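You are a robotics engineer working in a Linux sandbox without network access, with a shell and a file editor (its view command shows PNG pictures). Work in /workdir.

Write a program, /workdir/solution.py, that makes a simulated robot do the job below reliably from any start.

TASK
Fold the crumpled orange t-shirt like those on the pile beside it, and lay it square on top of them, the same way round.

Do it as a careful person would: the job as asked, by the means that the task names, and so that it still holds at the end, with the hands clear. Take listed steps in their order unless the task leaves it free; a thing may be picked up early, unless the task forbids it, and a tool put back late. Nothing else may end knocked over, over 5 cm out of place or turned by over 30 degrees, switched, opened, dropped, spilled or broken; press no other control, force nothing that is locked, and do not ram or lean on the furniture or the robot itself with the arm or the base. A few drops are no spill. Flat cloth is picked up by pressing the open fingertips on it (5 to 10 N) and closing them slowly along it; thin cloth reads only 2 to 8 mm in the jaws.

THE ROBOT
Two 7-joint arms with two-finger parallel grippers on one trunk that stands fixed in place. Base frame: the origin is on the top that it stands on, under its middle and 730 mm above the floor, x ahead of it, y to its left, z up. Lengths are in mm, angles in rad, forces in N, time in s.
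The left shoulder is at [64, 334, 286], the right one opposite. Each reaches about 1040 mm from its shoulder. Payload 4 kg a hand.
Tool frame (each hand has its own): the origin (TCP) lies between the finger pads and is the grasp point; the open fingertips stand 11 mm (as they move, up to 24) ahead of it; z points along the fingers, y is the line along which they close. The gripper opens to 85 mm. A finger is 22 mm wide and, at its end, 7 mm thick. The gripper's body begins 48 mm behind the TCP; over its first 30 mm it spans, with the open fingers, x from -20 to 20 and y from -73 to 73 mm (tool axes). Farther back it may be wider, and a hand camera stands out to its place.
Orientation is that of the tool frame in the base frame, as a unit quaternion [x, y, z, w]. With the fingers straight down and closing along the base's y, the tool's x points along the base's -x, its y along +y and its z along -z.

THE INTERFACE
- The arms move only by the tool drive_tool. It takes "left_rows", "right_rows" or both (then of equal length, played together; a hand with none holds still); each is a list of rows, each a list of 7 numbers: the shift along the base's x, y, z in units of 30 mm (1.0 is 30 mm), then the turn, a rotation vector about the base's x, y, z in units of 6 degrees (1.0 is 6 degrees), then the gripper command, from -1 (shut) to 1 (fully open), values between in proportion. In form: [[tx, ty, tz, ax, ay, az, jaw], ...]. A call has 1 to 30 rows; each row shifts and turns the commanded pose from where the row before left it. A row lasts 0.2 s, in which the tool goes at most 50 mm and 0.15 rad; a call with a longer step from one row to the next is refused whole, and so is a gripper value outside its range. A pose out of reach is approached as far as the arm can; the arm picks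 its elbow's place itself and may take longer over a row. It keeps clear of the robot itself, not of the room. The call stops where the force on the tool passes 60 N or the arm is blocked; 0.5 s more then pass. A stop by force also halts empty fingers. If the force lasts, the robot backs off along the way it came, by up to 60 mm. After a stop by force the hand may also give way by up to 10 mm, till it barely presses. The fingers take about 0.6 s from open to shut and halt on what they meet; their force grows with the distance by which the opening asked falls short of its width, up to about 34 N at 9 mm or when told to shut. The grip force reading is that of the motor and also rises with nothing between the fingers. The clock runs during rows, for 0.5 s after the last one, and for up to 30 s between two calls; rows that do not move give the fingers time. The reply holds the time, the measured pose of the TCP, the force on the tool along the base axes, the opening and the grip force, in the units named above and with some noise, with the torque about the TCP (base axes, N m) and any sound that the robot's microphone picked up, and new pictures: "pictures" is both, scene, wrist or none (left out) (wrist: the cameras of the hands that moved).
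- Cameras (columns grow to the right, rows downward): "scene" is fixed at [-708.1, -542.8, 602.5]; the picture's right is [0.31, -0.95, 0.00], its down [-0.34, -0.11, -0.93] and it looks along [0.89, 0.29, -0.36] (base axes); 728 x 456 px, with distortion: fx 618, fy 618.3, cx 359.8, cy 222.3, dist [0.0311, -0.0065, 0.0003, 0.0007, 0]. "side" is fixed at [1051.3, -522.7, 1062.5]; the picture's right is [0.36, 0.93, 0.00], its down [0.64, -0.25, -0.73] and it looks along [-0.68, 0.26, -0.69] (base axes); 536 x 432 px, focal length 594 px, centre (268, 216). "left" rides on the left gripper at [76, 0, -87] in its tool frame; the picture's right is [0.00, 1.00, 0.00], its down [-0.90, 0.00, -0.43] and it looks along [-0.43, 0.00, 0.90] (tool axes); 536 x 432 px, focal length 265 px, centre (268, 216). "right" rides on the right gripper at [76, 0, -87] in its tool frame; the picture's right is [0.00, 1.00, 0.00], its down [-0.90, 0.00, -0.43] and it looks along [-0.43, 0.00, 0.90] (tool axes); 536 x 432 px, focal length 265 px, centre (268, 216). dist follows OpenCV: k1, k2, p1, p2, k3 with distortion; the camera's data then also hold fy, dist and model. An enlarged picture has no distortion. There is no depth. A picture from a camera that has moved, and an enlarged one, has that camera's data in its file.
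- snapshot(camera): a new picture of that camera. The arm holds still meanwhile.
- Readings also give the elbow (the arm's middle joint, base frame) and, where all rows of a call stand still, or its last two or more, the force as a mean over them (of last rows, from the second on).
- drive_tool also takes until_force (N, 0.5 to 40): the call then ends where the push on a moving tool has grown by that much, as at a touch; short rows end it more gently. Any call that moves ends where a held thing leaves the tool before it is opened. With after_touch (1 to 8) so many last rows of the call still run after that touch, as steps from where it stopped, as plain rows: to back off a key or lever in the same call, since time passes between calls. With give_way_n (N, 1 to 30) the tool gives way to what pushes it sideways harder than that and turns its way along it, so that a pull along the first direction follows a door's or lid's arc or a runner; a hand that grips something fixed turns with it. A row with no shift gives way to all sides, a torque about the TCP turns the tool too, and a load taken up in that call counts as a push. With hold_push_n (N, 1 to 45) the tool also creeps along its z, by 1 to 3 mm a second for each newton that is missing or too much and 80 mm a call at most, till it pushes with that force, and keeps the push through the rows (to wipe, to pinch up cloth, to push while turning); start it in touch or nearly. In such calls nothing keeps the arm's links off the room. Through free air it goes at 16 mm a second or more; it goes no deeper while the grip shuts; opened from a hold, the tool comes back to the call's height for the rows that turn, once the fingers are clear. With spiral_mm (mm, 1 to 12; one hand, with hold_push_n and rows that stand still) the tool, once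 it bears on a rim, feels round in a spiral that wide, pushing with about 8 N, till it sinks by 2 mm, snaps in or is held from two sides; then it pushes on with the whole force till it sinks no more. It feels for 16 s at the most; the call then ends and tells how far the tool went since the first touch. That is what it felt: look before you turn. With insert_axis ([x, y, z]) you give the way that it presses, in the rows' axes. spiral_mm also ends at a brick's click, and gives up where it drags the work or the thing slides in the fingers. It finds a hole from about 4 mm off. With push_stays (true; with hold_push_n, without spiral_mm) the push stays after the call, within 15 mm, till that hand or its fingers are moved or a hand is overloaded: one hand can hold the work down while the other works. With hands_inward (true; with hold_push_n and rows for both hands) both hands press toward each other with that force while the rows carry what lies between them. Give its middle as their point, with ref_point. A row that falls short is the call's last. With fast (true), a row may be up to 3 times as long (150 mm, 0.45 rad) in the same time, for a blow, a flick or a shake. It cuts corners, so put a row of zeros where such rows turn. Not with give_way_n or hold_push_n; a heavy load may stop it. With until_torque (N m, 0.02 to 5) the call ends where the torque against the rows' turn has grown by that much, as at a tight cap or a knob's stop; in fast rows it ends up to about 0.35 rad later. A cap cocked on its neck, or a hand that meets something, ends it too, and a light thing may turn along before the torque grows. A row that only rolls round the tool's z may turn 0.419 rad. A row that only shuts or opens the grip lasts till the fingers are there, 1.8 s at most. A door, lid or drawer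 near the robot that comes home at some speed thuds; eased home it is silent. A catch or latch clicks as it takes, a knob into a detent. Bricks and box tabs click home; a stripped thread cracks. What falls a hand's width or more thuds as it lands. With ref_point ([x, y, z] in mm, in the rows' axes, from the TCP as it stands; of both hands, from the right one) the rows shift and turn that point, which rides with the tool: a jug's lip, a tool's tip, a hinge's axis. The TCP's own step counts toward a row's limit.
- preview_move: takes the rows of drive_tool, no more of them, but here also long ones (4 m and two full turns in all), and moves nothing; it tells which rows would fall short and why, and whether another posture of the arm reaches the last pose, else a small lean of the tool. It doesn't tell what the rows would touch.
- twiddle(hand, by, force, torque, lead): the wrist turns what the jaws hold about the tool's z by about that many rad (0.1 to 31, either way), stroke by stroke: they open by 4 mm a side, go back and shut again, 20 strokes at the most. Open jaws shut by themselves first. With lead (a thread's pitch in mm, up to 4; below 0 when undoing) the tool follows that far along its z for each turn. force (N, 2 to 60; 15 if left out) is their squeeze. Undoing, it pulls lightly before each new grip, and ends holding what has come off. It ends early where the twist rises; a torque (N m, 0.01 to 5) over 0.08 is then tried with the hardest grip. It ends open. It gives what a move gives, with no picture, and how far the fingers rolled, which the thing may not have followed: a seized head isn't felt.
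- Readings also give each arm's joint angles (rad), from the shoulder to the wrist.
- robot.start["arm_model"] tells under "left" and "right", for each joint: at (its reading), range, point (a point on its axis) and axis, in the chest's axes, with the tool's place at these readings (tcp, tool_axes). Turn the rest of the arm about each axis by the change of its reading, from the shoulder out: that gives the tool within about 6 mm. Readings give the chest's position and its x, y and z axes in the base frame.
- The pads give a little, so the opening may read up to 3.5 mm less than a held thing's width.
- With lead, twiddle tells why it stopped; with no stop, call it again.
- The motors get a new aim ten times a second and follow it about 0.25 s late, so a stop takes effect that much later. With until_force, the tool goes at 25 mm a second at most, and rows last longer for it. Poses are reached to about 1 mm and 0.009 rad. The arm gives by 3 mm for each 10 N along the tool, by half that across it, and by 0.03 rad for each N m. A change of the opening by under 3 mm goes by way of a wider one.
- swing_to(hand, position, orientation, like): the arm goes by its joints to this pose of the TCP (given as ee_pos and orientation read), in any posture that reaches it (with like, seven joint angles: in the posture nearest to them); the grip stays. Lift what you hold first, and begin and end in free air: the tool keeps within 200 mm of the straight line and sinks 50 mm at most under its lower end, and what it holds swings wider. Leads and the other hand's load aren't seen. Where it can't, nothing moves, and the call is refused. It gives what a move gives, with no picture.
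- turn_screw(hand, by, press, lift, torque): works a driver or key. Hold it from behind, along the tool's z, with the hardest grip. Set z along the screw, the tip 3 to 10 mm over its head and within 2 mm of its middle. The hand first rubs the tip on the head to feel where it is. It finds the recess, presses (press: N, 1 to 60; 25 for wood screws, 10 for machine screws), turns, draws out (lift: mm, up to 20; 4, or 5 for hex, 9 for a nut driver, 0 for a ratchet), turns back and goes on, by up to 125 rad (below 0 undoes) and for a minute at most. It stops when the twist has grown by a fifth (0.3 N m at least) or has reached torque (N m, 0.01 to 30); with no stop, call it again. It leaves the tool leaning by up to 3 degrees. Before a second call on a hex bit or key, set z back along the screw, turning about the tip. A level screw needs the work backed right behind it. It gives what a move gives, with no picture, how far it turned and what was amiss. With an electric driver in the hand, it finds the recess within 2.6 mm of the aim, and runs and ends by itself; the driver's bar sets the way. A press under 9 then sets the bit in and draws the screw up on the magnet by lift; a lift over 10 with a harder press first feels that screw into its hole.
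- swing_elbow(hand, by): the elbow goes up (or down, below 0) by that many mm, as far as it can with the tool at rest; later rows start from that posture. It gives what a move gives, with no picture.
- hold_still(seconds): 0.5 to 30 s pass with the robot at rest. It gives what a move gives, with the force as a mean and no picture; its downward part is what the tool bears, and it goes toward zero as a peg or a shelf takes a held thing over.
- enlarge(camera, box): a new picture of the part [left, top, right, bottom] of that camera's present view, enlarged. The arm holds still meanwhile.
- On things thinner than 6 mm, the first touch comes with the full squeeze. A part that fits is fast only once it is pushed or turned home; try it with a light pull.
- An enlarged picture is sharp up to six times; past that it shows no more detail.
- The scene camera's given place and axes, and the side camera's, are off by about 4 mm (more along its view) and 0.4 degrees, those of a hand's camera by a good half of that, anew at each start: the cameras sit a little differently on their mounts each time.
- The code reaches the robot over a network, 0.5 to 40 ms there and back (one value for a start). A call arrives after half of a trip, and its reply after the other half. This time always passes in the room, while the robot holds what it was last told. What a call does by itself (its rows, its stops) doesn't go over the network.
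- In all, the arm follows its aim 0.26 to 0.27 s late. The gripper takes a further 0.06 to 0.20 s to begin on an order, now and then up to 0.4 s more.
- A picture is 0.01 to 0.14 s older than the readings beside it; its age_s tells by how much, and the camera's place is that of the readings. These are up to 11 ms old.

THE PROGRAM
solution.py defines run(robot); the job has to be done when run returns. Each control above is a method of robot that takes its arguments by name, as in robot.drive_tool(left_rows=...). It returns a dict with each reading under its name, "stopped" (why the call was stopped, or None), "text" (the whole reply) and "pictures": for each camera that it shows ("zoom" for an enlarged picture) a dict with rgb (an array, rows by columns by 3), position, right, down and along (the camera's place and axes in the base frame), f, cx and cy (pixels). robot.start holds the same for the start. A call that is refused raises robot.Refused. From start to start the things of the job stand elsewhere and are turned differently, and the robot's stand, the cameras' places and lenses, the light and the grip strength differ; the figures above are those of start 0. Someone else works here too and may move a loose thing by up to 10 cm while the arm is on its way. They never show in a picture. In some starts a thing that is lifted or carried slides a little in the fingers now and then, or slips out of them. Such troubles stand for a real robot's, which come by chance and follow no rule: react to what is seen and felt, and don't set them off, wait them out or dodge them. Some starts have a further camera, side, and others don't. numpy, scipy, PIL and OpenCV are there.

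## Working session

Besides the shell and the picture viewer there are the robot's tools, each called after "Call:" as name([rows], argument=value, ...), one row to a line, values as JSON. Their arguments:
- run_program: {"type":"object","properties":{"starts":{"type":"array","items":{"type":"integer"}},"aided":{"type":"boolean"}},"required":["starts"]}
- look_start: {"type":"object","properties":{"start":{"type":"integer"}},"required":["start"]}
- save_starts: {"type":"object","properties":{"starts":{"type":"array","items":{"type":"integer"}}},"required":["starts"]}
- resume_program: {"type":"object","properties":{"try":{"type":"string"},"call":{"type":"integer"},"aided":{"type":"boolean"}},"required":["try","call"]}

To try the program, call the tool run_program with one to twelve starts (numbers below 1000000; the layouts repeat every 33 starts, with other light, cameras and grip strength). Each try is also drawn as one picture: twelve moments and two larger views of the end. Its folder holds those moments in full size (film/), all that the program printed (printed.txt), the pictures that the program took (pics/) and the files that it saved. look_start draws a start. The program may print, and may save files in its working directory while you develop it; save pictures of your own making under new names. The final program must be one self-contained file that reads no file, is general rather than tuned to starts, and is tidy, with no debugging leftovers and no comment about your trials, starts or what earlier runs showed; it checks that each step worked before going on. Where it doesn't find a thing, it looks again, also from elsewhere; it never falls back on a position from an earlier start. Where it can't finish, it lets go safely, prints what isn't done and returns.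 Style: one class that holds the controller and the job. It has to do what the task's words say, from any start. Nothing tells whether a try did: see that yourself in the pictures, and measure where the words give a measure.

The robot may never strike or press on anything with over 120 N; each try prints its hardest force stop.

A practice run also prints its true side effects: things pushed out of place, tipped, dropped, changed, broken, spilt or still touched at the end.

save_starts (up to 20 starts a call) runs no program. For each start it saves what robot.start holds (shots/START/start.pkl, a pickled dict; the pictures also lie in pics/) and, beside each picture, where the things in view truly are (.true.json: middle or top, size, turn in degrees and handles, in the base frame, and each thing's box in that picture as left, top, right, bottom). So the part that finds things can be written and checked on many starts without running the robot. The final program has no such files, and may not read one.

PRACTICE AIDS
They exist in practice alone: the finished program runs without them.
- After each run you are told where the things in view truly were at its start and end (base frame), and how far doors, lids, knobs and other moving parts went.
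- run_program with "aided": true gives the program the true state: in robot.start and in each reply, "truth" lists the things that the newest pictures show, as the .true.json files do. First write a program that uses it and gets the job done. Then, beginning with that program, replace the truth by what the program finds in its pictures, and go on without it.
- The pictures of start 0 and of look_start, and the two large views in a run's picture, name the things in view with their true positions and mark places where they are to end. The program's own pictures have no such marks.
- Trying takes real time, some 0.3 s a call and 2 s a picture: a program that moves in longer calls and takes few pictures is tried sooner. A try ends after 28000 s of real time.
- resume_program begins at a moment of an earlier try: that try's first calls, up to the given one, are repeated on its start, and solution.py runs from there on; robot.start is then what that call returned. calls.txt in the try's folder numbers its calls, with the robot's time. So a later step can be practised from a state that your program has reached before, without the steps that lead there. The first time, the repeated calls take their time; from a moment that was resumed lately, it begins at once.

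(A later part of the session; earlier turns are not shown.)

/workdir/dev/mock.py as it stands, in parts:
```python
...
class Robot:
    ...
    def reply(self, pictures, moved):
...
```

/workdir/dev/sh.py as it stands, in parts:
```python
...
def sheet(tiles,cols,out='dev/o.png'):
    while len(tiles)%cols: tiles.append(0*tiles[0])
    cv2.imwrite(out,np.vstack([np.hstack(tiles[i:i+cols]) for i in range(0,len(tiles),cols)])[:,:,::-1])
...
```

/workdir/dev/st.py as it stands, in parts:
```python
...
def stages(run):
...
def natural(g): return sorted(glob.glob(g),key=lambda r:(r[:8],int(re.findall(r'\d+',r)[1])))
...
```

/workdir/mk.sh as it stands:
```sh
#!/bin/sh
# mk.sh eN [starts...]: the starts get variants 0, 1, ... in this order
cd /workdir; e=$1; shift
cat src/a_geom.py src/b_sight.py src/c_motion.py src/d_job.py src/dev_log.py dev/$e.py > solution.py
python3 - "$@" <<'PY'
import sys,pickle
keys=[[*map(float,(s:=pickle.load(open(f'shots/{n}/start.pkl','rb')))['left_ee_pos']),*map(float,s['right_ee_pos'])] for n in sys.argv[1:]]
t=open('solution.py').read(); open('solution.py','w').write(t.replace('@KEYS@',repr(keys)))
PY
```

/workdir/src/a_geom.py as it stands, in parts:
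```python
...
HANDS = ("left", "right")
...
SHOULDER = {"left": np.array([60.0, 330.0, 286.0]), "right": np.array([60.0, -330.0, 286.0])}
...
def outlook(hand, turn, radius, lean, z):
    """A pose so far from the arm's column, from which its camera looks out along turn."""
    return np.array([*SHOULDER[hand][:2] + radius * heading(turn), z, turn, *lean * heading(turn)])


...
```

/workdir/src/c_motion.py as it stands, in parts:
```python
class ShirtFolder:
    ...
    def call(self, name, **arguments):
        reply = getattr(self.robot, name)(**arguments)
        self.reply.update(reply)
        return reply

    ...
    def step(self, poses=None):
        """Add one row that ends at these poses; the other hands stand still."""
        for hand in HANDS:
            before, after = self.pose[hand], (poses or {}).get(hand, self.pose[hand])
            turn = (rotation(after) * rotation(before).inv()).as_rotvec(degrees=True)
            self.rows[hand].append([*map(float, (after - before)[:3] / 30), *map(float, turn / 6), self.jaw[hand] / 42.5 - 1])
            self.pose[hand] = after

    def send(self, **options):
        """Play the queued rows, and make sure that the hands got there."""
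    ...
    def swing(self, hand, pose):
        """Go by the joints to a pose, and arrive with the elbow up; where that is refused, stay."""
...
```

Call:
run_program(starts=[4,5,8,9,10,12,14,16,20,22,28,31], aided=true)

```text
start 4: the program ran to its end; ended at 125 s after 40 calls; force stops 0; side effects: none; picture: runs/013_start4/film.png
truly, at the start (base frame, mm): orange junior crew t-shirt middle [345.0, -110.0, 26.0], its own corners (two of the hem, then the upper outer ends) [[324.0, -54.0, 6.0], [370.0, -82.0, 2.0], [311.0, -118.0, 1.0], [491.0, -114.0, 7.0]], the middle of its top edge [382.0, -151.0, 2.0], 20% lying open; folded orange t-shirt middle [403.0, 247.0, 52.0], turned 90.0 degrees; folded orange t-shirt middle [403.0, 246.0, 31.0], turned 91.0 degrees; folded orange t-shirt middle [400.0, 254.0, 10.0], turned 89.0 degrees
truly, at the end (base frame, mm): orange junior crew t-shirt middle [408.0, 257.0, 73.0], its own corners (two of the hem, then the upper outer ends) [[285.0, 185.0, 64.0], [327.0, 284.0, 64.0], [377.0, 233.0, 64.0], [398.0, 283.0, 71.0]], the middle of its top edge [289.0, 239.0, 66.0], 30% lying open; folded orange t-shirt middle [403.0, 247.0, 52.0], turned 90.0 degrees; folded orange t-shirt middle [403.0, 246.0, 31.0], turned 91.0 degrees; folded orange t-shirt middle [400.0, 254.0, 10.0], turned 89.0 degrees
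variant 0
Going on from a new look: stopped in row 1 (left hand): the arm was blocked (upper arm on something outside); the commanded pose is now the measured one
['pick_up', 'spread', 'halve', 'lay_on_pile']

start 5: the program ran to its end; ended at 126 s after 37 calls; force stops 0; side effects: none; picture: runs/013_start5/film.png
truly, at the start (base frame, mm): orange junior crew t-shirt middle [359.0, -127.0, 26.0], its own corners (two of the hem, then the upper outer ends) [[360.0, -68.0, 6.0], [392.0, -110.0, 2.0], [324.0, -123.0, 1.0], [493.0, -184.0, 7.0]], the middle of its top edge [378.0, -179.0, 2.0], 20% lying open; folded orange t-shirt middle [403.0, 247.0, 52.0], turned 90.0 degrees; folded orange t-shirt middle [403.0, 246.0, 31.0], turned 91.0 degrees; folded orange t-shirt middle [400.0, 254.0, 10.0], turned 89.0 degrees
truly, at the end (base frame, mm): orange junior crew t-shirt middle [436.0, -124.0, 8.0], its own corners (two of the hem, then the upper outer ends) [[283.0, -50.0, 2.0], [385.0, 141.0, 37.0], [254.0, -107.0, 1.0], [494.0, -366.0, 1.0]], the middle of its top edge [449.0, -305.0, 2.0], 56% lying open; folded orange t-shirt middle [403.0, 247.0, 52.0], turned 90.0 degrees; folded orange t-shirt middle [403.0, 246.0, 31.0], turned 91.0 degrees; folded orange t-shirt middle [400.0, 254.0, 10.0], turned 89.0 degrees
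variant 1
Going on from a new look: stopped in row 4 (left hand): the held thing left the tool; the commanded pose is now the measured one
Going on from a new look: the controller broke the call off; the robot may have moved
Going on from a new look: an arm fell short of its aim
Not done: the shirt does not lie folded and square on the pile.
['pick_up', 'spread', 'halve', 'spread', 'spread', 'spread']

start 8: the program ran to its end; ended at 104 s after 36 calls; force stops 0; side effects: none; picture: runs/013_start8/film.png
truly, at the start (base frame, mm): orange junior crew t-shirt middle [365.0, -78.0, 26.0], its own corners (two of the hem, then the upper outer ends) [[367.0, -19.0, 6.0], [398.0, -62.0, 2.0], [330.0, -73.0, 1.0], [498.0, -137.0, 7.0]], the middle of its top edge [383.0, -130.0, 2.0], 20% lying open; folded orange t-shirt middle [403.0, 247.0, 52.0], turned 90.0 degrees; folded orange t-shirt middle [403.0, 246.0, 31.0], turned 91.0 degrees; folded orange t-shirt middle [400.0, 254.0, 10.0], turned 89.0 degrees
truly, at the end (base frame, mm): orange junior crew t-shirt middle [354.0, -64.0, 9.0], its own corners (two of the hem, then the upper outer ends) [[310.0, -245.0, 2.0], [219.0, 54.0, 4.0], [332.0, 60.0, 5.0], [477.0, -241.0, 1.0]], the middle of its top edge [261.0, -128.0, 7.0], 45% lying open; folded orange t-shirt middle [403.0, 247.0, 52.0], turned 90.0 degrees; folded orange t-shirt middle [403.0, 246.0, 31.0], turned 91.0 degrees; folded orange t-shirt middle [400.0, 254.0, 10.0], turned 89.0 degrees
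variant 2
Going on from a new look: the controller broke the call off; the robot may have moved
Going on from a new look: an arm fell short of its aim
['pick_up', 'spread', 'halve', 'lay_on_pile']

start 9: the program ran to its end; ended at 141 s after 41 calls; force stops 0; side effects: none; picture: runs/013_start9/film.png
truly, at the start (base frame, mm): orange junior crew t-shirt middle [369.0, -88.0, 26.0], its own corners (two of the hem, then the upper outer ends) [[328.0, -45.0, 6.0], [381.0, -53.0, 2.0], [341.0, -109.0, 1.0], [505.0, -36.0, 7.0]], the middle of its top edge [419.0, -112.0, 2.0], 20% lying open; folded orange t-shirt middle [403.0, 247.0, 52.0], turned 90.0 degrees; folded orange t-shirt middle [403.0, 246.0, 31.0], turned 91.0 degrees; folded orange t-shirt middle [400.0, 254.0, 10.0], turned 89.0 degrees
truly, at the end (base frame, mm): orange junior crew t-shirt middle [411.0, 256.0, 74.0], its own corners (two of the hem, then the upper outer ends) [[311.0, 183.0, 64.0], [347.0, 271.0, 64.0], [395.0, 251.0, 63.0], [391.0, 268.0, 84.0]], the middle of its top edge [300.0, 245.0, 68.0], 30% lying open; folded orange t-shirt middle [403.0, 242.0, 52.0], turned 90.0 degrees; folded orange t-shirt middle [403.0, 241.0, 31.0], turned 91.0 degrees; folded orange t-shirt middle [399.0, 249.0, 10.0], turned 89.0 degrees
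variant 3
Going on from a new look: an arm fell short of its aim
['pick_up', 'spread', 'halve', 'lay_on_pile']

start 10: the program ran to its end; ended at 110 s after 37 calls; force stops 0; side effects: none; picture: runs/013_start10/film.png
truly, at the start (base frame, mm): orange junior crew t-shirt middle [412.0, -115.0, 26.0], its own corners (two of the hem, then the upper outer ends) [[396.0, -58.0, 6.0], [439.0, -89.0, 2.0], [378.0, -121.0, 1.0], [558.0, -131.0, 7.0]], the middle of its top edge [446.0, -159.0, 2.0], 20% lying open; folded orange t-shirt middle [403.0, 247.0, 52.0], turned 90.0 degrees; folded orange t-shirt middle [403.0, 246.0, 31.0], turned 91.0 degrees; folded orange t-shirt middle [400.0, 254.0, 10.0], turned 89.0 degrees
truly, at the end (base frame, mm): orange junior crew t-shirt middle [345.0, -88.0, 10.0], its own corners (two of the hem, then the upper outer ends) [[284.0, -263.0, 2.0], [220.0, 2.0, 2.0], [325.0, 34.0, 14.0], [443.0, -234.0, 1.0]], the middle of its top edge [255.0, -158.0, 6.0], 45% lying open; folded orange t-shirt middle [403.0, 247.0, 52.0], turned 90.0 degrees; folded orange t-shirt middle [403.0, 246.0, 31.0], turned 91.0 degrees; folded orange t-shirt middle [400.0, 254.0, 10.0], turned 89.0 degrees
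variant 4
Going on from a new look: the controller broke the call off; the robot may have moved
Going on from a new look: an arm fell short of its aim
['pick_up', 'spread', 'halve', 'lay_on_pile']

start 12: the program ran to its end; ended at 104 s after 36 calls; force stops 0; side effects: none; picture: runs/013_start12/film.png
truly, at the start (base frame, mm): orange junior crew t-shirt middle [330.0, -20.0, 26.0], its own corners (two of the hem, then the upper outer ends) [[305.0, 34.0, 6.0], [353.0, 10.0, 2.0], [297.0, -31.0, 1.0], [476.0, -14.0, 7.0]], the middle of its top edge [370.0, -59.0, 2.0], 20% lying open; folded orange t-shirt middle [403.0, 247.0, 52.0], turned 90.0 degrees; folded orange t-shirt middle [403.0, 246.0, 31.0], turned 91.0 degrees; folded orange t-shirt middle [400.0, 254.0, 10.0], turned 89.0 degrees
truly, at the end (base frame, mm): orange junior crew t-shirt middle [350.0, -84.0, 9.0], its own corners (two of the hem, then the upper outer ends) [[329.0, -272.0, 2.0], [205.0, 3.0, 3.0], [323.0, 49.0, 5.0], [453.0, -239.0, 1.0]], the middle of its top edge [252.0, -128.0, 8.0], 45% lying open; folded orange t-shirt middle [403.0, 247.0, 52.0], turned 90.0 degrees; folded orange t-shirt middle [403.0, 246.0, 31.0], turned 91.0 degrees; folded orange t-shirt middle [400.0, 254.0, 10.0], turned 89.0 degrees
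variant 5
Going on from a new look: the controller broke the call off; the robot may have moved
Going on from a new look: an arm fell short of its aim
['pick_up', 'spread', 'halve', 'lay_on_pile']

start 14: the program ran to its end; ended at 144 s after 45 calls; force stops 0; side effects: none; picture: runs/013_start14/film.png
truly, at the start (base frame, mm): orange junior crew t-shirt middle [377.0, -93.0, 26.0], its own corners (two of the hem, then the upper outer ends) [[365.0, -35.0, 6.0], [406.0, -69.0, 2.0], [343.0, -97.0, 1.0], [521.0, -119.0, 7.0]], the middle of its top edge [407.0, -140.0, 2.0], 21% lying open; folded orange t-shirt middle [403.0, 247.0, 52.0], turned 90.0 degrees; folded orange t-shirt middle [403.0, 246.0, 31.0], turned 91.0 degrees; folded orange t-shirt middle [400.0, 254.0, 10.0], turned 89.0 degrees
truly, at the end (base frame, mm): orange junior crew t-shirt middle [403.0, 258.0, 72.0], its own corners (two of the hem, then the upper outer ends) [[288.0, 201.0, 72.0], [310.0, 305.0, 64.0], [369.0, 262.0, 63.0], [374.0, 307.0, 76.0]], the middle of its top edge [285.0, 225.0, 68.0], 30% lying open; folded orange t-shirt middle [403.0, 247.0, 52.0], turned 90.0 degrees; folded orange t-shirt middle [403.0, 246.0, 31.0], turned 91.0 degrees; folded orange t-shirt middle [400.0, 254.0, 10.0], turned 89.0 degrees
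variant 6
['pick_up', 'spread', 'halve', 'lay_on_pile']

start 16: the program ran to its end; ended at 136 s after 39 calls; force stops 0; side effects: none; picture: runs/013_start16/film.png
truly, at the start (base frame, mm): orange junior crew t-shirt middle [392.0, -112.0, 26.0], its own corners (two of the hem, then the upper outer ends) [[384.0, -53.0, 6.0], [423.0, -90.0, 2.0], [357.0, -112.0, 1.0], [533.0, -149.0, 7.0]], the middle of its top edge [418.0, -160.0, 2.0], 20% lying open; folded orange t-shirt middle [403.0, 247.0, 52.0], turned 90.0 degrees; folded orange t-shirt middle [403.0, 246.0, 31.0], turned 91.0 degrees; folded orange t-shirt middle [400.0, 254.0, 10.0], turned 89.0 degrees
truly, at the end (base frame, mm): orange junior crew t-shirt middle [400.0, 258.0, 73.0], its own corners (two of the hem, then the upper outer ends) [[294.0, 196.0, 64.0], [313.0, 290.0, 64.0], [352.0, 251.0, 63.0], [372.0, 287.0, 68.0]], the middle of its top edge [281.0, 228.0, 65.0], 30% lying open; folded orange t-shirt middle [403.0, 247.0, 52.0], turned 90.0 degrees; folded orange t-shirt middle [403.0, 246.0, 31.0], turned 91.0 degrees; folded orange t-shirt middle [400.0, 254.0, 10.0], turned 89.0 degrees
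variant 7
['pick_up', 'spread', 'halve', 'lay_on_pile']

start 20: the program ran to its end; ended at 125 s after 36 calls; force stops 0; side effects: none; picture: runs/013_start20/film.png
truly, at the start (base frame, mm): orange junior crew t-shirt middle [334.0, -85.0, 26.0], its own corners (two of the hem, then the upper outer ends) [[309.0, -31.0, 6.0], [357.0, -55.0, 2.0], [301.0, -96.0, 1.0], [480.0, -77.0, 7.0]], the middle of its top edge [374.0, -123.0, 2.0], 20% lying open; folded orange t-shirt middle [403.0, 247.0, 52.0], turned 90.0 degrees; folded orange t-shirt middle [403.0, 246.0, 31.0], turned 91.0 degrees; folded orange t-shirt middle [400.0, 254.0, 10.0], turned 89.0 degrees
truly, at the end (base frame, mm): orange junior crew t-shirt middle [420.0, 247.0, 73.0], its own corners (two of the hem, then the upper outer ends) [[294.0, 212.0, 66.0], [295.0, 332.0, 63.0], [393.0, 267.0, 68.0], [404.0, 286.0, 72.0]], the middle of its top edge [316.0, 214.0, 75.0], 31% lying open; folded orange t-shirt middle [403.0, 247.0, 52.0], turned 90.0 degrees; folded orange t-shirt middle [403.0, 246.0, 31.0], turned 91.0 degrees; folded orange t-shirt middle [400.0, 254.0, 10.0], turned 89.0 degrees
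variant 8
['pick_up', 'spread', 'halve', 'lay_on_pile']

start 22: the program ran to its end; ended at 128 s after 41 calls; force stops 0; side effects: none; picture: runs/013_start22/film.png
truly, at the start (base frame, mm): orange junior crew t-shirt middle [322.0, -67.0, 26.0], its own corners (two of the hem, then the upper outer ends) [[291.0, -16.0, 6.0], [341.0, -35.0, 2.0], [290.0, -82.0, 1.0], [466.0, -44.0, 7.0]], the middle of its top edge [365.0, -101.0, 2.0], 20% lying open; folded orange t-shirt middle [403.0, 247.0, 52.0], turned 90.0 degrees; folded orange t-shirt middle [403.0, 246.0, 31.0], turned 91.0 degrees; folded orange t-shirt middle [400.0, 254.0, 10.0], turned 89.0 degrees
truly, at the end (base frame, mm): orange junior crew t-shirt middle [410.0, 254.0, 79.0], its own corners (two of the hem, then the upper outer ends) [[315.0, 245.0, 64.0], [312.0, 283.0, 67.0], [363.0, 267.0, 63.0], [379.0, 285.0, 90.0]], the middle of its top edge [297.0, 228.0, 66.0], 27% lying open; folded orange t-shirt middle [403.0, 247.0, 52.0], turned 90.0 degrees; folded orange t-shirt middle [403.0, 246.0, 31.0], turned 91.0 degrees; folded orange t-shirt middle [400.0, 254.0, 10.0], turned 89.0 degrees
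variant 9
Going on from a new look: stopped in row 1 (left hand): the arm was blocked (upper arm on something outside); the commanded pose is now the measured one
['pick_up', 'spread', 'halve', 'lay_on_pile']

start 28: the program ran to its end; ended at 123 s after 36 calls; force stops 0; side effects: none; picture: runs/013_start28/film.png
truly, at the start (base frame, mm): orange junior crew t-shirt middle [318.0, -93.0, 26.0], its own corners (two of the hem, then the upper outer ends) [[304.0, -35.0, 6.0], [346.0, -68.0, 2.0], [284.0, -97.0, 1.0], [463.0, -113.0, 7.0]], the middle of its top edge [350.0, -138.0, 2.0], 20% lying open; folded orange t-shirt middle [403.0, 247.0, 52.0], turned 90.0 degrees; folded orange t-shirt middle [403.0, 246.0, 31.0], turned 91.0 degrees; folded orange t-shirt middle [400.0, 254.0, 10.0], turned 89.0 degrees
truly, at the end (base frame, mm): orange junior crew t-shirt middle [481.0, 273.0, 59.0], its own corners (two of the hem, then the upper outer ends) [[541.0, 299.0, 19.0], [586.0, 283.0, 1.0], [409.0, 217.0, 63.0], [409.0, 298.0, 78.0]], the middle of its top edge [323.0, 245.0, 64.0], 33% lying open; folded orange t-shirt middle [403.0, 246.0, 52.0], turned 90.0 degrees; folded orange t-shirt middle [404.0, 245.0, 31.0], turned 91.0 degrees; folded orange t-shirt middle [400.0, 252.0, 10.0], turned 88.0 degrees
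variant 10
['pick_up', 'spread', 'halve', 'lay_on_pile']

start 31: the program ran to its end; ended at 140 s after 37 calls; force stops 0; side effects: pressed on reeler crank with the arm or base; picture: runs/013_start31/film.png
truly, at the start (base frame, mm): orange junior crew t-shirt middle [399.0, -123.0, 26.0], its own corners (two of the hem, then the upper outer ends) [[366.0, -74.0, 6.0], [417.0, -90.0, 2.0], [368.0, -139.0, 1.0], [542.0, -94.0, 7.0]], the middle of its top edge [444.0, -155.0, 2.0], 20% lying open; folded orange t-shirt middle [403.0, 247.0, 52.0], turned 90.0 degrees; folded orange t-shirt middle [403.0, 246.0, 31.0], turned 91.0 degrees; folded orange t-shirt middle [400.0, 254.0, 10.0], turned 89.0 degrees
truly, at the end (base frame, mm): orange junior crew t-shirt middle [431.0, 237.0, 76.0], its own corners (two of the hem, then the upper outer ends) [[330.0, 241.0, 64.0], [325.0, 263.0, 64.0], [404.0, 226.0, 82.0], [440.0, 249.0, 63.0]], the middle of its top edge [313.0, 238.0, 68.0], 31% lying open; folded orange t-shirt middle [403.0, 247.0, 52.0], turned 90.0 degrees; folded orange t-shirt middle [403.0, 246.0, 31.0], turned 91.0 degrees; folded orange t-shirt middle [400.0, 254.0, 10.0], turned 89.0 degrees
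variant 11
['pick_up', 'spread', 'halve', 'lay_on_pile']
```

```bash
cd /workdir; for s in 8 4 9; do echo == $s; grep -v TRUTH runs/013_start$s/log.txt | cut -c1-200 | grep -B9 -A0 -E 'TROUBLE' | head -24; done
```

```text
== 8
  > find_print (array([322.96, -74.38,  -2.62]), np.float32(0.41790113))
  extents [[-120.0, 96.0], [-131.0, 111.0], [-142.0, 106.0], [-143.0, 93.0], [-145.0, 80.0]] widths [[-165.0, 172.0], [-224.0, 184.0], [-183.0, 189.0], [-140.0, 172.0]] abcdn [[-150.0, 96.0], [171.0, 
  > find_print (array([322.96, -74.38,  -2.62]), np.float32(0.41790113))
STAGE lay_on_pile [array([322.96, -74.38,  -2.62]), 0.0]
#27 [761 t=91.7 cpu 0.9] drive_tool n=9 {'pictures': 'wrist', 'fast': True}
     l [ 477. -107.   90.] [0.52 0.   0.01] err [-0.5  1.2 -0.9] 0.5 F[-0.1, -0.8, 1.3] w85.0 g0.0 q[ 0.8   0.9  -0.02  1.17  0.02  1.08 -1.35]
     r [ 310. -204.   92.] [ 0.52 -0.   -0.01] err [-0.2 -0.4  0.7] 0.4 F[0.0, 0.7, 0.5] w85.1 g0.0 q[ 0.42  0.35 -0.06  2.33  0.06  0.47 -0.01]
SHOT hover lay_on_pile 27
REFUSED drive_tool the controller broke the call off; the robot may have moved
TROUBLE the controller broke the call off; the robot may have moved
SHOT trouble 27
#28 snapshot {'camera': 'scene'}
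#29 snapshot {'camera': 'side'}
#30 [1359 t=102.4 cpu 0.0] drive_tool n=9 {'pictures': 'wrist', 'fast': True}
     l [507. 441. 336.] [0.25 0.09 0.01] err [  1.7  -2.7 -63.8] 0.7 F[0.0, -0.7, 0.3] w85.0 g0.0 q[-0.25  0.29 -0.    1.42 -0.01  1.34  0.  ]
     r [ 226. -173.  316.] [0.76 0.33 0.32] err [  2.1   2.3 -64.2] 0.7 F[-1.0, 0.2, 0.3] w85.1 g0.0 q[ 0.39 -0.55 -0.13  2.28 -0.22  0.98  0.32]
TROUBLE an arm fell short of its aim
== 4
     ! stopped in row 1 (left hand): the arm was blocked (upper arm on something outside); the commanded pose is now the measured one
noview stopped in row 1 (left hand): the arm was blocked (upper arm on something outside); the commanded pose is now the measured one
#35 [1953 t=122.6 cpu 0.2] drive_tool n=26 {'fast': True}
     l [337. 376. 238.] [-0.89  0.43 -0.7 ] err [-163.2   44.6  148.2] 68.0 F[-0.8, -0.1, 0.5] w84.8 g0.1 q[ 1.18 -1.11  1.3   2.28  0.42  0.87  0.81]
     r [ 506. -443.  400.] [-0.25  0.1  -0.03] err [ 192.3 -774.6  309.4] 165.9 F[0.1, 0.2, -0.1] w24.7 g0.2 q[-0.26  0.28 -0.02  1.24  0.01  1.52 -0.  ]
     ! the left upper arm leant on something, up to 60 N
     ! hardest press of base, trunk or arm so far: 55 N
     ! stops so far: 3
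     ! stopped in row 1 (left hand): the arm was blocked (upper arm on something outside); the commanded pose is now the measured one
TROUBLE stopped in row 1 (left hand): the arm was blocked (upper arm on something outside); the commanded pose is now the measured one
== 9
     r [313. 330.  90.] [3.14 0.16 0.01] err [ 0.5 -0.8  4. ] 0.5 F[-0.1, 0.8, 5.9] w20.0 g0.0 q[ 1.14  1.18 -0.49  0.64  0.62  1.37  1.68]
     ! hardest press of base, trunk or arm so far: 92 N
     ! stops so far: 1
#35 [2152 t=129.0 cpu 0.0] drive_tool n=2 {}
     l [500. 331. 125.] [0. 0. 0.] err [  1.   -0.8 -40.4] 0.2 F[0.4, 0.2, 0.0] w19.5 g0.0 q[ 2.73 -0.58  2.61  1.82  0.38  0.85 -0.3 ]
     r [311. 328. 112.] [3.14 0.16 0.  ] err [ -1.1  -3.  -54.9] 0.2 F[0.2, -0.3, 0.9] w20.0 g0.0 q[ 1.15  1.16 -0.5   0.61  0.61  1.41  1.7 ]
     ! right hand out of reach, approached as far as the arm can: row 1 (row 1: the arm would meet the other arm; short by 14.0 mm and 0.0 rad)
     ! hardest press of base, trunk or arm so far: 92 N
     ! stops so far: 1
TROUBLE an arm fell short of its aim
```

```bash
cd /workdir; python3 dev/st.py 'runs/013_*' 'after halve' 4 1.3 600 130 180 -370
```

```text
(no output)
```

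View /workdir/dev/o.png

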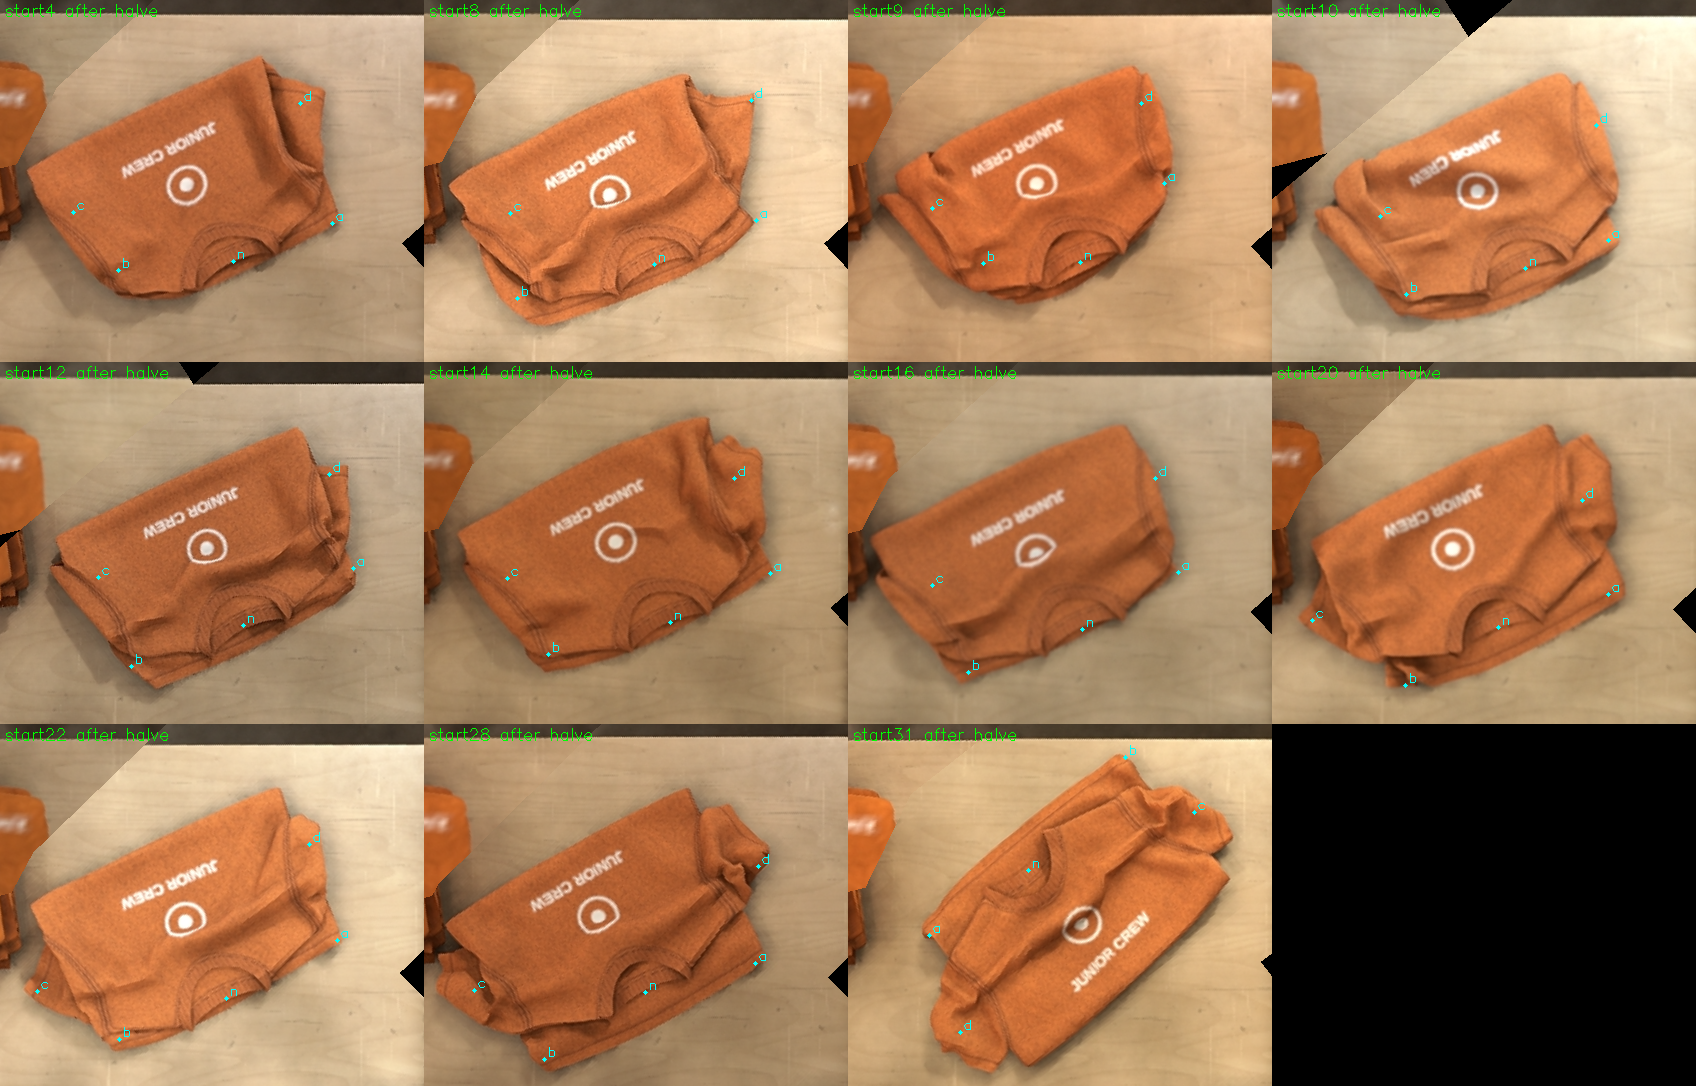

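```bash
cd /workdir; cat > dev/wt.py <<'EOF'
import sys,re,glob
sys.path.insert(0,'dev'); from st import natural
for run in natural(sys.argv[1]):
    last=0; out=[]
    for l in open(run+'/log.txt'):
        m=re.match(r'#(\d+) \[(\d+) t=([\d.]+).*\] (\w+) n=(\d+)',l)
        if l.startswith('STAGE'): out.append('|'+l.split()[1][:4])
        if l.startswith('REFUSED'): out.append('REF')
        if m:
            w=int(m[2]); 
            if w-last>25: out.append(f'{w-last}/{m[5]}')
            last=w
    print(run[9:],last,*out)
EOF
python3 dev/wt.py 'runs/013_*'; python3 dev/st.py 'runs/013_*' 'end 1,end 2' 5 1.0 580 230 420 70; grep -v TRUTH runs/013_start31/log.txt | cut -c1-175 | grep -B3 '  !' | head -30
```

```text
start4 1965 |pick 67/10 |spre 64/11 85/19 39/4 146/10 56/12 46/15 |halv 114/10 91/12 343/30 |lay_ 199/10 236/15 323/26
start5 2468 |pick 60/10 |spre 75/11 103/19 33/4 72/10 58/12 44/15 |halv 97/10 |spre 128/26 182/19 63/4 REF |spre 853/22 |spre 41/1 190/19 53/4 192/10 92/12 28/15
start8 1368 |pick 53/10 |spre 69/11 76/19 30/4 63/10 54/12 56/15 |halv 95/10 50/12 100/30 |lay_ REF 598/9
start9 2189 |pick 117/10 |spre 59/11 76/19 33/4 61/10 51/12 39/15 |halv 88/10 48/12 184/30 |lay_ 465/10 199/15 357/30 97/20 117/2
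start10 1624 |pick 60/10 |spre 62/11 76/19 32/4 133/10 43/12 38/15 |halv 103/10 68/12 290/30 |lay_ REF 573/9
start12 1715 |pick 47/10 |spre 88/11 137/19 44/4 69/10 45/12 48/15 |halv 109/10 99/12 356/30 |lay_ REF 562/13
start14 2353 |pick 56/10 |spre 68/11 101/19 40/4 60/10 65/12 47/15 |halv 116/10 45/12 268/30 |lay_ 443/10 58/0 170/15 363/30 38/2 63/20 75/2 30/30 62/3 41/2
start16 2411 |pick 192/10 |spre 59/11 63/19 100/10 42/12 57/15 |halv 244/10 50/0 141/12 298/30 |lay_ 347/10 53/0 218/14 404/30
start20 1982 |pick 53/10 |spre 67/11 76/19 106/10 43/12 37/15 |halv 105/10 51/12 202/30 |lay_ 449/10 69/0 210/14 329/29
start22 2213 |pick 120/10 |spre 58/10 75/19 54/10 47/12 51/15 |halv 98/10 53/12 203/30 |lay_ 479/10 61/0 266/14 461/30
start28 1863 |pick 55/10 |spre 59/11 76/19 55/10 47/12 47/15 |halv 99/10 47/12 87/30 |lay_ 444/10 73/0 248/14 381/30
start31 2466 |pick 59/10 |spre 123/20 72/19 44/9 103/10 43/12 69/16 |halv 217/10 70/0 371/11 433/30 |lay_ 477/10 67/0 143/20 48/30
#34 [2461 t=137.2 cpu 0.0] drive_tool n=8 {'pictures': 'wrist', 'fast': True}
     l [322. 413. 195.] [-1.11  0.46 -0.97] err [ 1.5 -6.   5.4] 2.4 F[0.3, -0.3, -0.2] w85.1 g0.0 q[ 1.17 -1.08  1.87  2.17 -0.    0.94  1.83]
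     r [ 508. -445.  400.] [-0.24  0.1  -0.03] err [ 2.5 -1.2  0.4] 0.4 F[-0.6, -0.1, 1.2] w24.1 g0.1 q[ 0.01  0.29  0.38  1.24 -0.11  1.53  0.11]
     ! the left upper arm leant on something, up to 238 N
     ! hardest press of base, trunk or arm so far: 237 N
     ! stops so far: 1
     ! stopped in row 8 (left hand): the arm was blocked (upper arm on something outside); the commanded pose is now the measured one
--
#35 [2466 t=140.3 cpu 0.1] drive_tool n=8 {'pictures': 'wrist', 'fast': True}
     l [308. 268. 330.] [-0.24  0.44 -0.1 ] err [-0.1 -0.1  0.1] 0.4 F[-0.2, -0.3, -0.2] w85.1 g0.1 q[-0.11 -0.48 -0.18  2.2  -0.18  0.97  0.26]
     r [ 505. -444.  400.] [-0.24  0.1  -0.03] err [-0.3 -0.2  0.4] 0.4 F[-0.5, 0.3, 0.0] w24.1 g0.0 q[ 0.01  0.28  0.38  1.25 -0.11  1.53  0.1 ]
     ! hardest press of base, trunk or arm so far: 237 N
     ! stops so far: 1
```

View /workdir/dev/o.png

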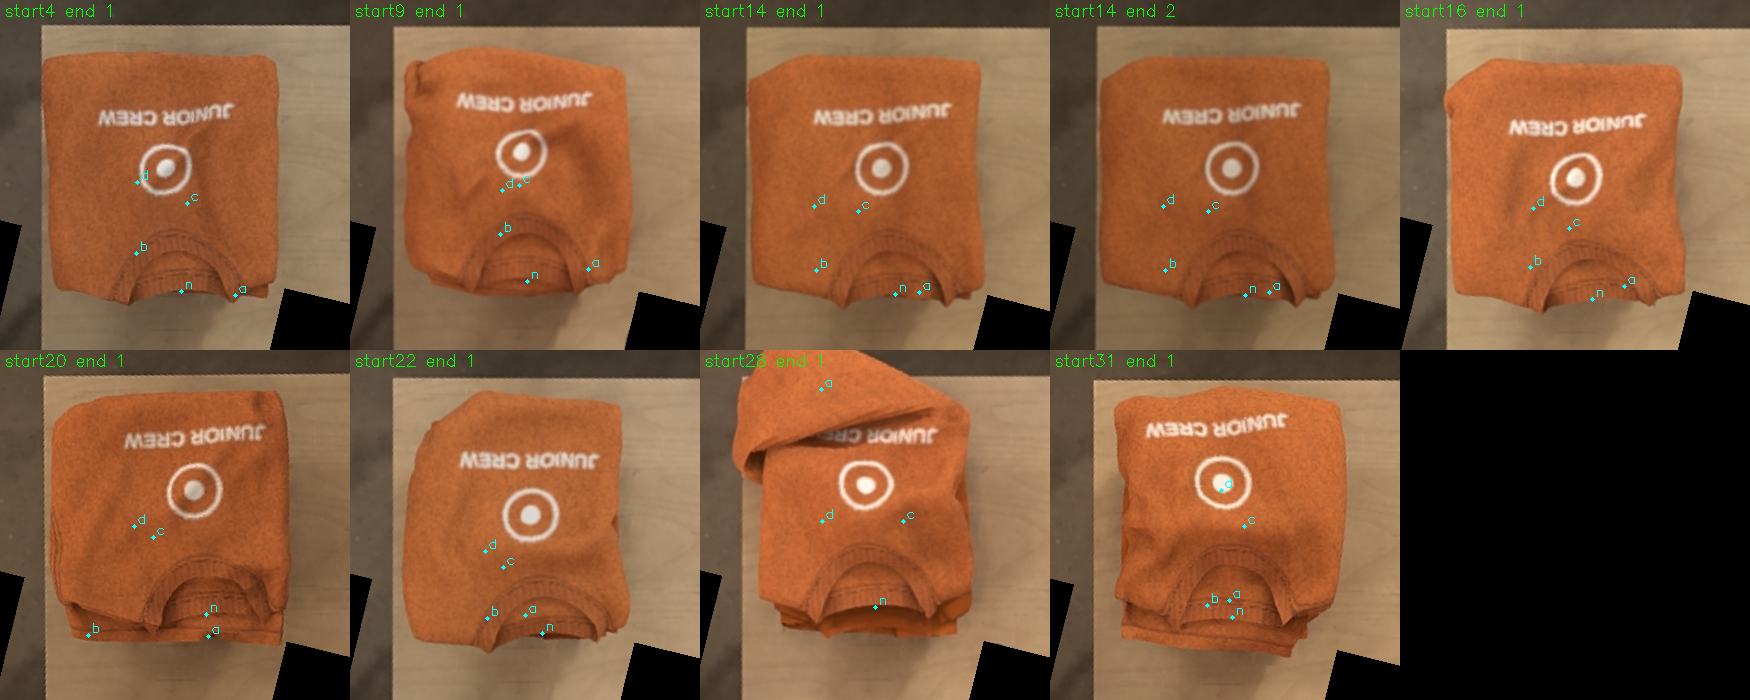

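```bash
cd /workdir; cat > dev/raw.py <<'EOF'
# raw.py RUNGLOB tags cols scale: the wrist pictures themselves
import sys; sys.path.insert(0,'dev')
from st import *
tiles=[]
for run in [r for g in sys.argv[1].split(',') for r in natural(g)]:
    S=stages(run)
    for tag in sys.argv[2].split(','):
        for f in S.get(tag,[[]])[0]:
            a=cv2.resize(cv2.imread(f)[:int(sys.argv[5]) if len(sys.argv)>5 else 432,:,::-1],None,fx=float(sys.argv[4]),fy=float(sys.argv[4]),interpolation=cv2.INTER_AREA).copy(); cv2.putText(a,run[9:]+' '+tag,(4,16),0,.5,(0,255,0),1); tiles.append(a)
sheet(tiles,int(sys.argv[3]))
EOF
python3 dev/raw.py 'runs/013_start4,runs/013_start14,runs/013_start16' 'obl s1,obl t1,hang lay_on_pile' 4 0.8; for s in 4 9 14 16 20 22 31; do grep TRUTH runs/013_start$s/log.txt | tail -1 | cut -c1-200; done; grep -E "TRUTH|SHOT end" runs/013_start14/log.txt | grep -B1 "SHOT end" | cut -c1-200
```

```text
     TRUTH {'centre': [408.0, 257.0, 73.0], 'corners': [[282.0, 153.0, 72.0], [510.0, 148.0, 85.0], [511.0, 368.0, 82.0], [290.0, 359.0, 71.0]], 'top_z': 97.0, 'own_corners': [[285.0, 185.0, 64.0], [3
     TRUTH {'centre': [411.0, 256.0, 74.0], 'corners': [[311.0, 144.0, 80.0], [506.0, 144.0, 71.0], [511.0, 363.0, 70.0], [290.0, 343.0, 53.0]], 'top_z': 100.0, 'own_corners': [[311.0, 183.0, 64.0], [
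     TRUTH {'centre': [403.0, 258.0, 72.0], 'corners': [[284.0, 150.0, 60.0], [518.0, 149.0, 73.0], [500.0, 373.0, 61.0], [297.0, 370.0, 63.0]], 'top_z': 92.0, 'own_corners': [[288.0, 201.0, 72.0], [3
     TRUTH {'centre': [400.0, 258.0, 73.0], 'corners': [[292.0, 140.0, 79.0], [508.0, 150.0, 78.0], [490.0, 381.0, 55.0], [289.0, 368.0, 65.0]], 'top_z': 98.0, 'own_corners': [[294.0, 196.0, 64.0], [3
     TRUTH {'centre': [420.0, 247.0, 73.0], 'corners': [[283.0, 144.0, 71.0], [533.0, 147.0, 72.0], [512.0, 370.0, 50.0], [292.0, 352.0, 58.0]], 'top_z': 96.0, 'own_corners': [[294.0, 212.0, 66.0], [2
     TRUTH {'centre': [410.0, 254.0, 79.0], 'corners': [[298.0, 153.0, 74.0], [524.0, 156.0, 75.0], [493.0, 342.0, 78.0], [297.0, 355.0, 71.0]], 'top_z': 109.0, 'own_corners': [[315.0, 245.0, 64.0], [
     TRUTH {'centre': [431.0, 237.0, 76.0], 'corners': [[528.0, 132.0, 63.0], [524.0, 354.0, 71.0], [294.0, 348.0, 69.0], [274.0, 178.0, 62.0]], 'top_z': 105.0, 'own_corners': [[330.0, 241.0, 64.0], [
     TRUTH {'centre': [403.0, 257.0, 73.0], 'corners': [[280.0, 152.0, 71.0], [516.0, 147.0, 76.0], [500.0, 373.0, 68.0], [297.0, 369.0, 63.0]], 'top_z': 94.0, 'own_corners': [[288.0, 201.0, 72.0], [3
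SHOT end 1 34
--
     TRUTH {'centre': [403.0, 258.0, 72.0], 'corners': [[284.0, 150.0, 60.0], [518.0, 149.0, 73.0], [500.0, 373.0, 61.0], [297.0, 370.0, 63.0]], 'top_z': 92.0, 'own_corners': [[288.0, 201.0, 72.0], [3
SHOT end 2 41
```

View /workdir/dev/o.png

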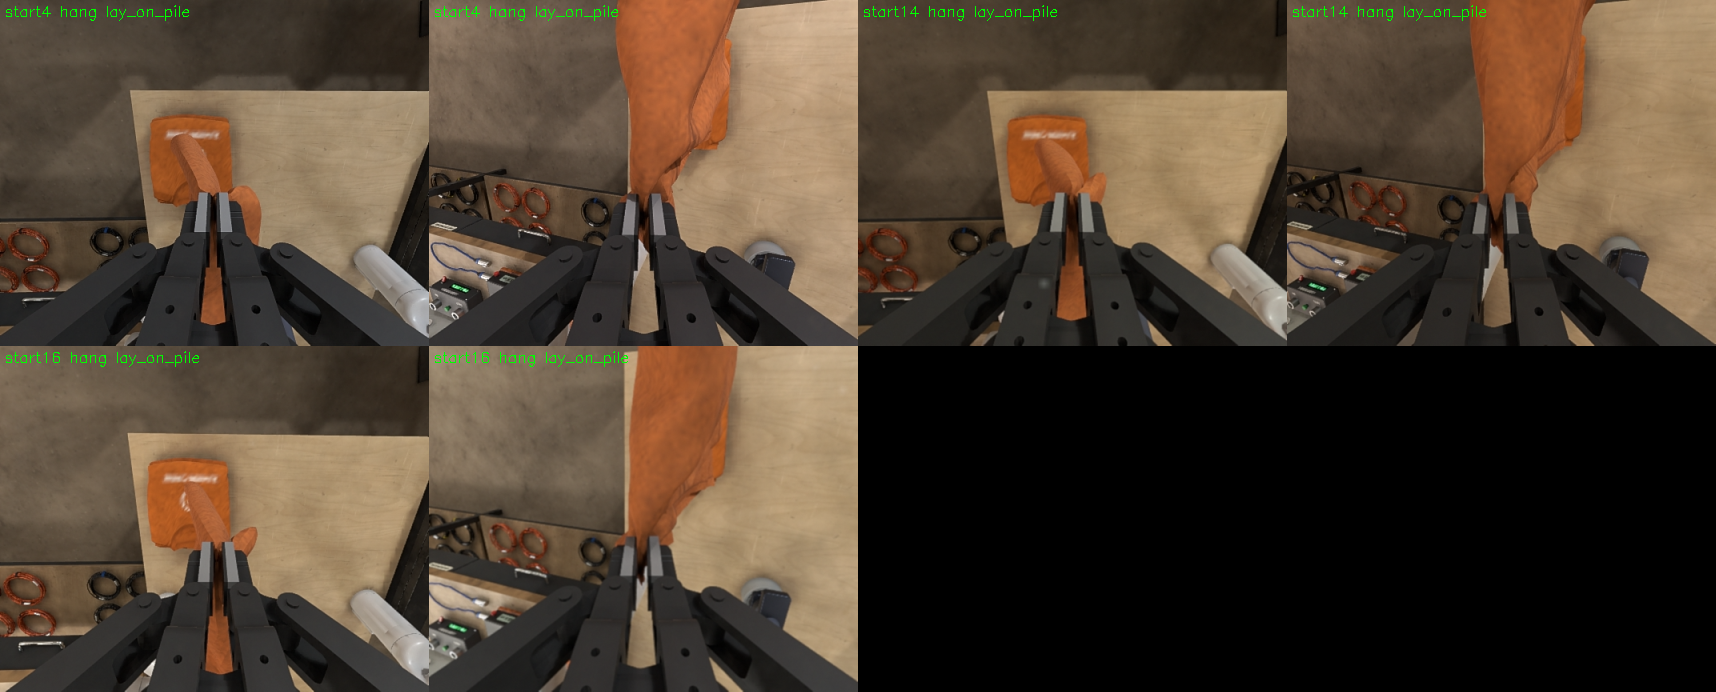

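```bash
cd /workdir; cp -r src old/src013; grep -l swing_elbow dev/*.py old/*/*.py; cat > dev/e10.py <<'EOF'


def run(robot):
    f = type('D', (DevMixin, ShirtFolder), {})(robot)
    for h in HANDS: f.swing(h, outlook(h, -0.45 * np.sign(SHOULDER[h][1]), 300., 0., 400.))

    def timed(tag, **k):
        t = f.reply['t']; f.send(**k); print(tag, round(f.reply['t'] - t, 2), [f.reply[h + '_width'] for h in HANDS])
    for tag, hands, d in (('one .25', HANDS[:1], [0, 0, -.25, 0, 0, 0]), ('one R .25', HANDS[1:], [0, 0, -.25, 0, 0, 0]), ('two .25', HANDS, [0, 0, -.25, 0, 0, 0]), ('two .6', HANDS, [0, 0, -.6, 0, 0, 0]), ('two 1.1', HANDS, [0, 0, -1.1, 0, 0, 0]), ('two 2.1', HANDS, [0, 0, -2.1, 0, 0, 0]),
                          ('two yaw.01', HANDS, [0, 0, 0, .01, 0, 0]), ('two yaw.02', HANDS, [0, 0, 0, .02, 0, 0]), ('two 0', HANDS, [0] * 6)):
        f.jaw.update(dict.fromkeys(HANDS, 40.)); f.step(); f.send()
        for s in np.linspace(0, 1, 6):
            f.jaw.update(dict.fromkeys(hands, 40 * (1 - s))); f.step({h: f.pose[h] + d for h in hands})
        timed(tag)
    f.jaw.update(dict.fromkeys(HANDS, 40.)); f.step(); f.send()
    f.jaw.update(dict.fromkeys(HANDS, 0.)); f.step(); timed('single row')
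    for by in (-120, 300, -200, 60, 300):
        t = f.reply['t']; r = f.call('swing_elbow', hand='right', by=by); print('elbow', by, round(r['t'] - t, 1), r['right_elbow'], np.round(r['right_joint angles'], 2), r['right_ee_pos'], r['text'].split('\n')[-1][:150])
EOF
./mk.sh e10
```

```text
dev/e4.py
```

Call:
run_program(starts=[11], aided=true)

```text
start 11: the program ran to its end; ended at 61 s after 27 calls; force stops 0; side effects: none; picture: runs/014_start11/film.png
truly, at the start (base frame, mm): orange junior crew t-shirt middle [444.0, -104.0, 26.0], its own corners (two of the hem, then the upper outer ends) [[445.0, -45.0, 6.0], [477.0, -87.0, 2.0], [409.0, -100.0, 1.0], [578.0, -161.0, 7.0]], the middle of its top edge [463.0, -156.0, 2.0], 20% lying open; folded orange t-shirt middle [503.0, 247.0, 52.0], turned 90.0 degrees; folded orange t-shirt middle [503.0, 246.0, 31.0], turned 91.0 degrees; folded orange t-shirt middle [500.0, 254.0, 10.0], turned 89.0 degrees
truly, at the end (base frame, mm): orange junior crew t-shirt middle [444.0, -104.0, 26.0], its own corners (two of the hem, then the upper outer ends) [[445.0, -45.0, 6.0], [477.0, -87.0, 2.0], [409.0, -100.0, 1.0], [578.0, -161.0, 7.0]], the middle of its top edge [463.0, -156.0, 2.0], 20% lying open; folded orange t-shirt middle [503.0, 247.0, 52.0], turned 90.0 degrees; folded orange t-shirt middle [503.0, 246.0, 31.0], turned 91.0 degrees; folded orange t-shirt middle [500.0, 254.0, 10.0], turned 89.0 degrees
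one .25 2.2 [0.3, 40.5]
one R .25 2.6 [39.8, 0.0]
two .25 2.0 [0.1, 0.0]
two .6 2.3 [0.0, 0.0]
two 1.1 1.7 [0.1, 0.1]
two 2.1 1.7 [0.0, 0.1]
two yaw.01 1.7 [0.0, 0.0]
two yaw.02 1.7 [0.0, 0.0]
two 0 2.0 [0.0, 0.1]
single row 1.1 [0.0, 0.0]
elbow -120 4.7 [45.1, -73.9, 618.6] [-1.56 -0.64 -1.09  1.65 -0.57  1.78  1.07] [329.6, -199.4, 374.1] chest axes: [[1.0, 0.0, 0.0], [0.0, 1.0, 0.0], [0.0, 0.0, 1.0]]
elbow 300 2.4 [35.6, -301.9, 705.6] [-1.11 -0.07 -1.43  1.65 -0.07  1.51  0.32] [329.6, -199.3, 374.3] chest axes: [[1.0, 0.0, 0.0], [0.0, 1.0, 0.0], [0.0, 0.0, 1.0]]
elbow -200 3.1 [126.0, -7.2, 544.9] [-1.8  -0.9  -0.86  1.66 -0.73  2.05  1.41] [329.8, -199.4, 374.5] chest axes: [[1.0, 0.0, 0.0], [0.0, 1.0, 0.0], [0.0, 0.0, 1.0]]
elbow 60 1.4 [65.4, -50.9, 599.5] [-1.63 -0.72 -1.02  1.65 -0.63  1.86  1.17] [329.7, -199.2, 374.8] chest axes: [[1.0, 0.0, 0.0], [0.0, 1.0, 0.0], [0.0, 0.0, 1.0]]
elbow 300 2.6 [33.4, -302.1, 703.5] [-1.09 -0.08 -1.4   1.65 -0.08  1.5   0.32] [329.7, -199.8, 374.0] chest axes: [[1.0, 0.0, 0.0], [0.0, 1.0, 0.0], [0.0, 0.0, 1.0]]
```

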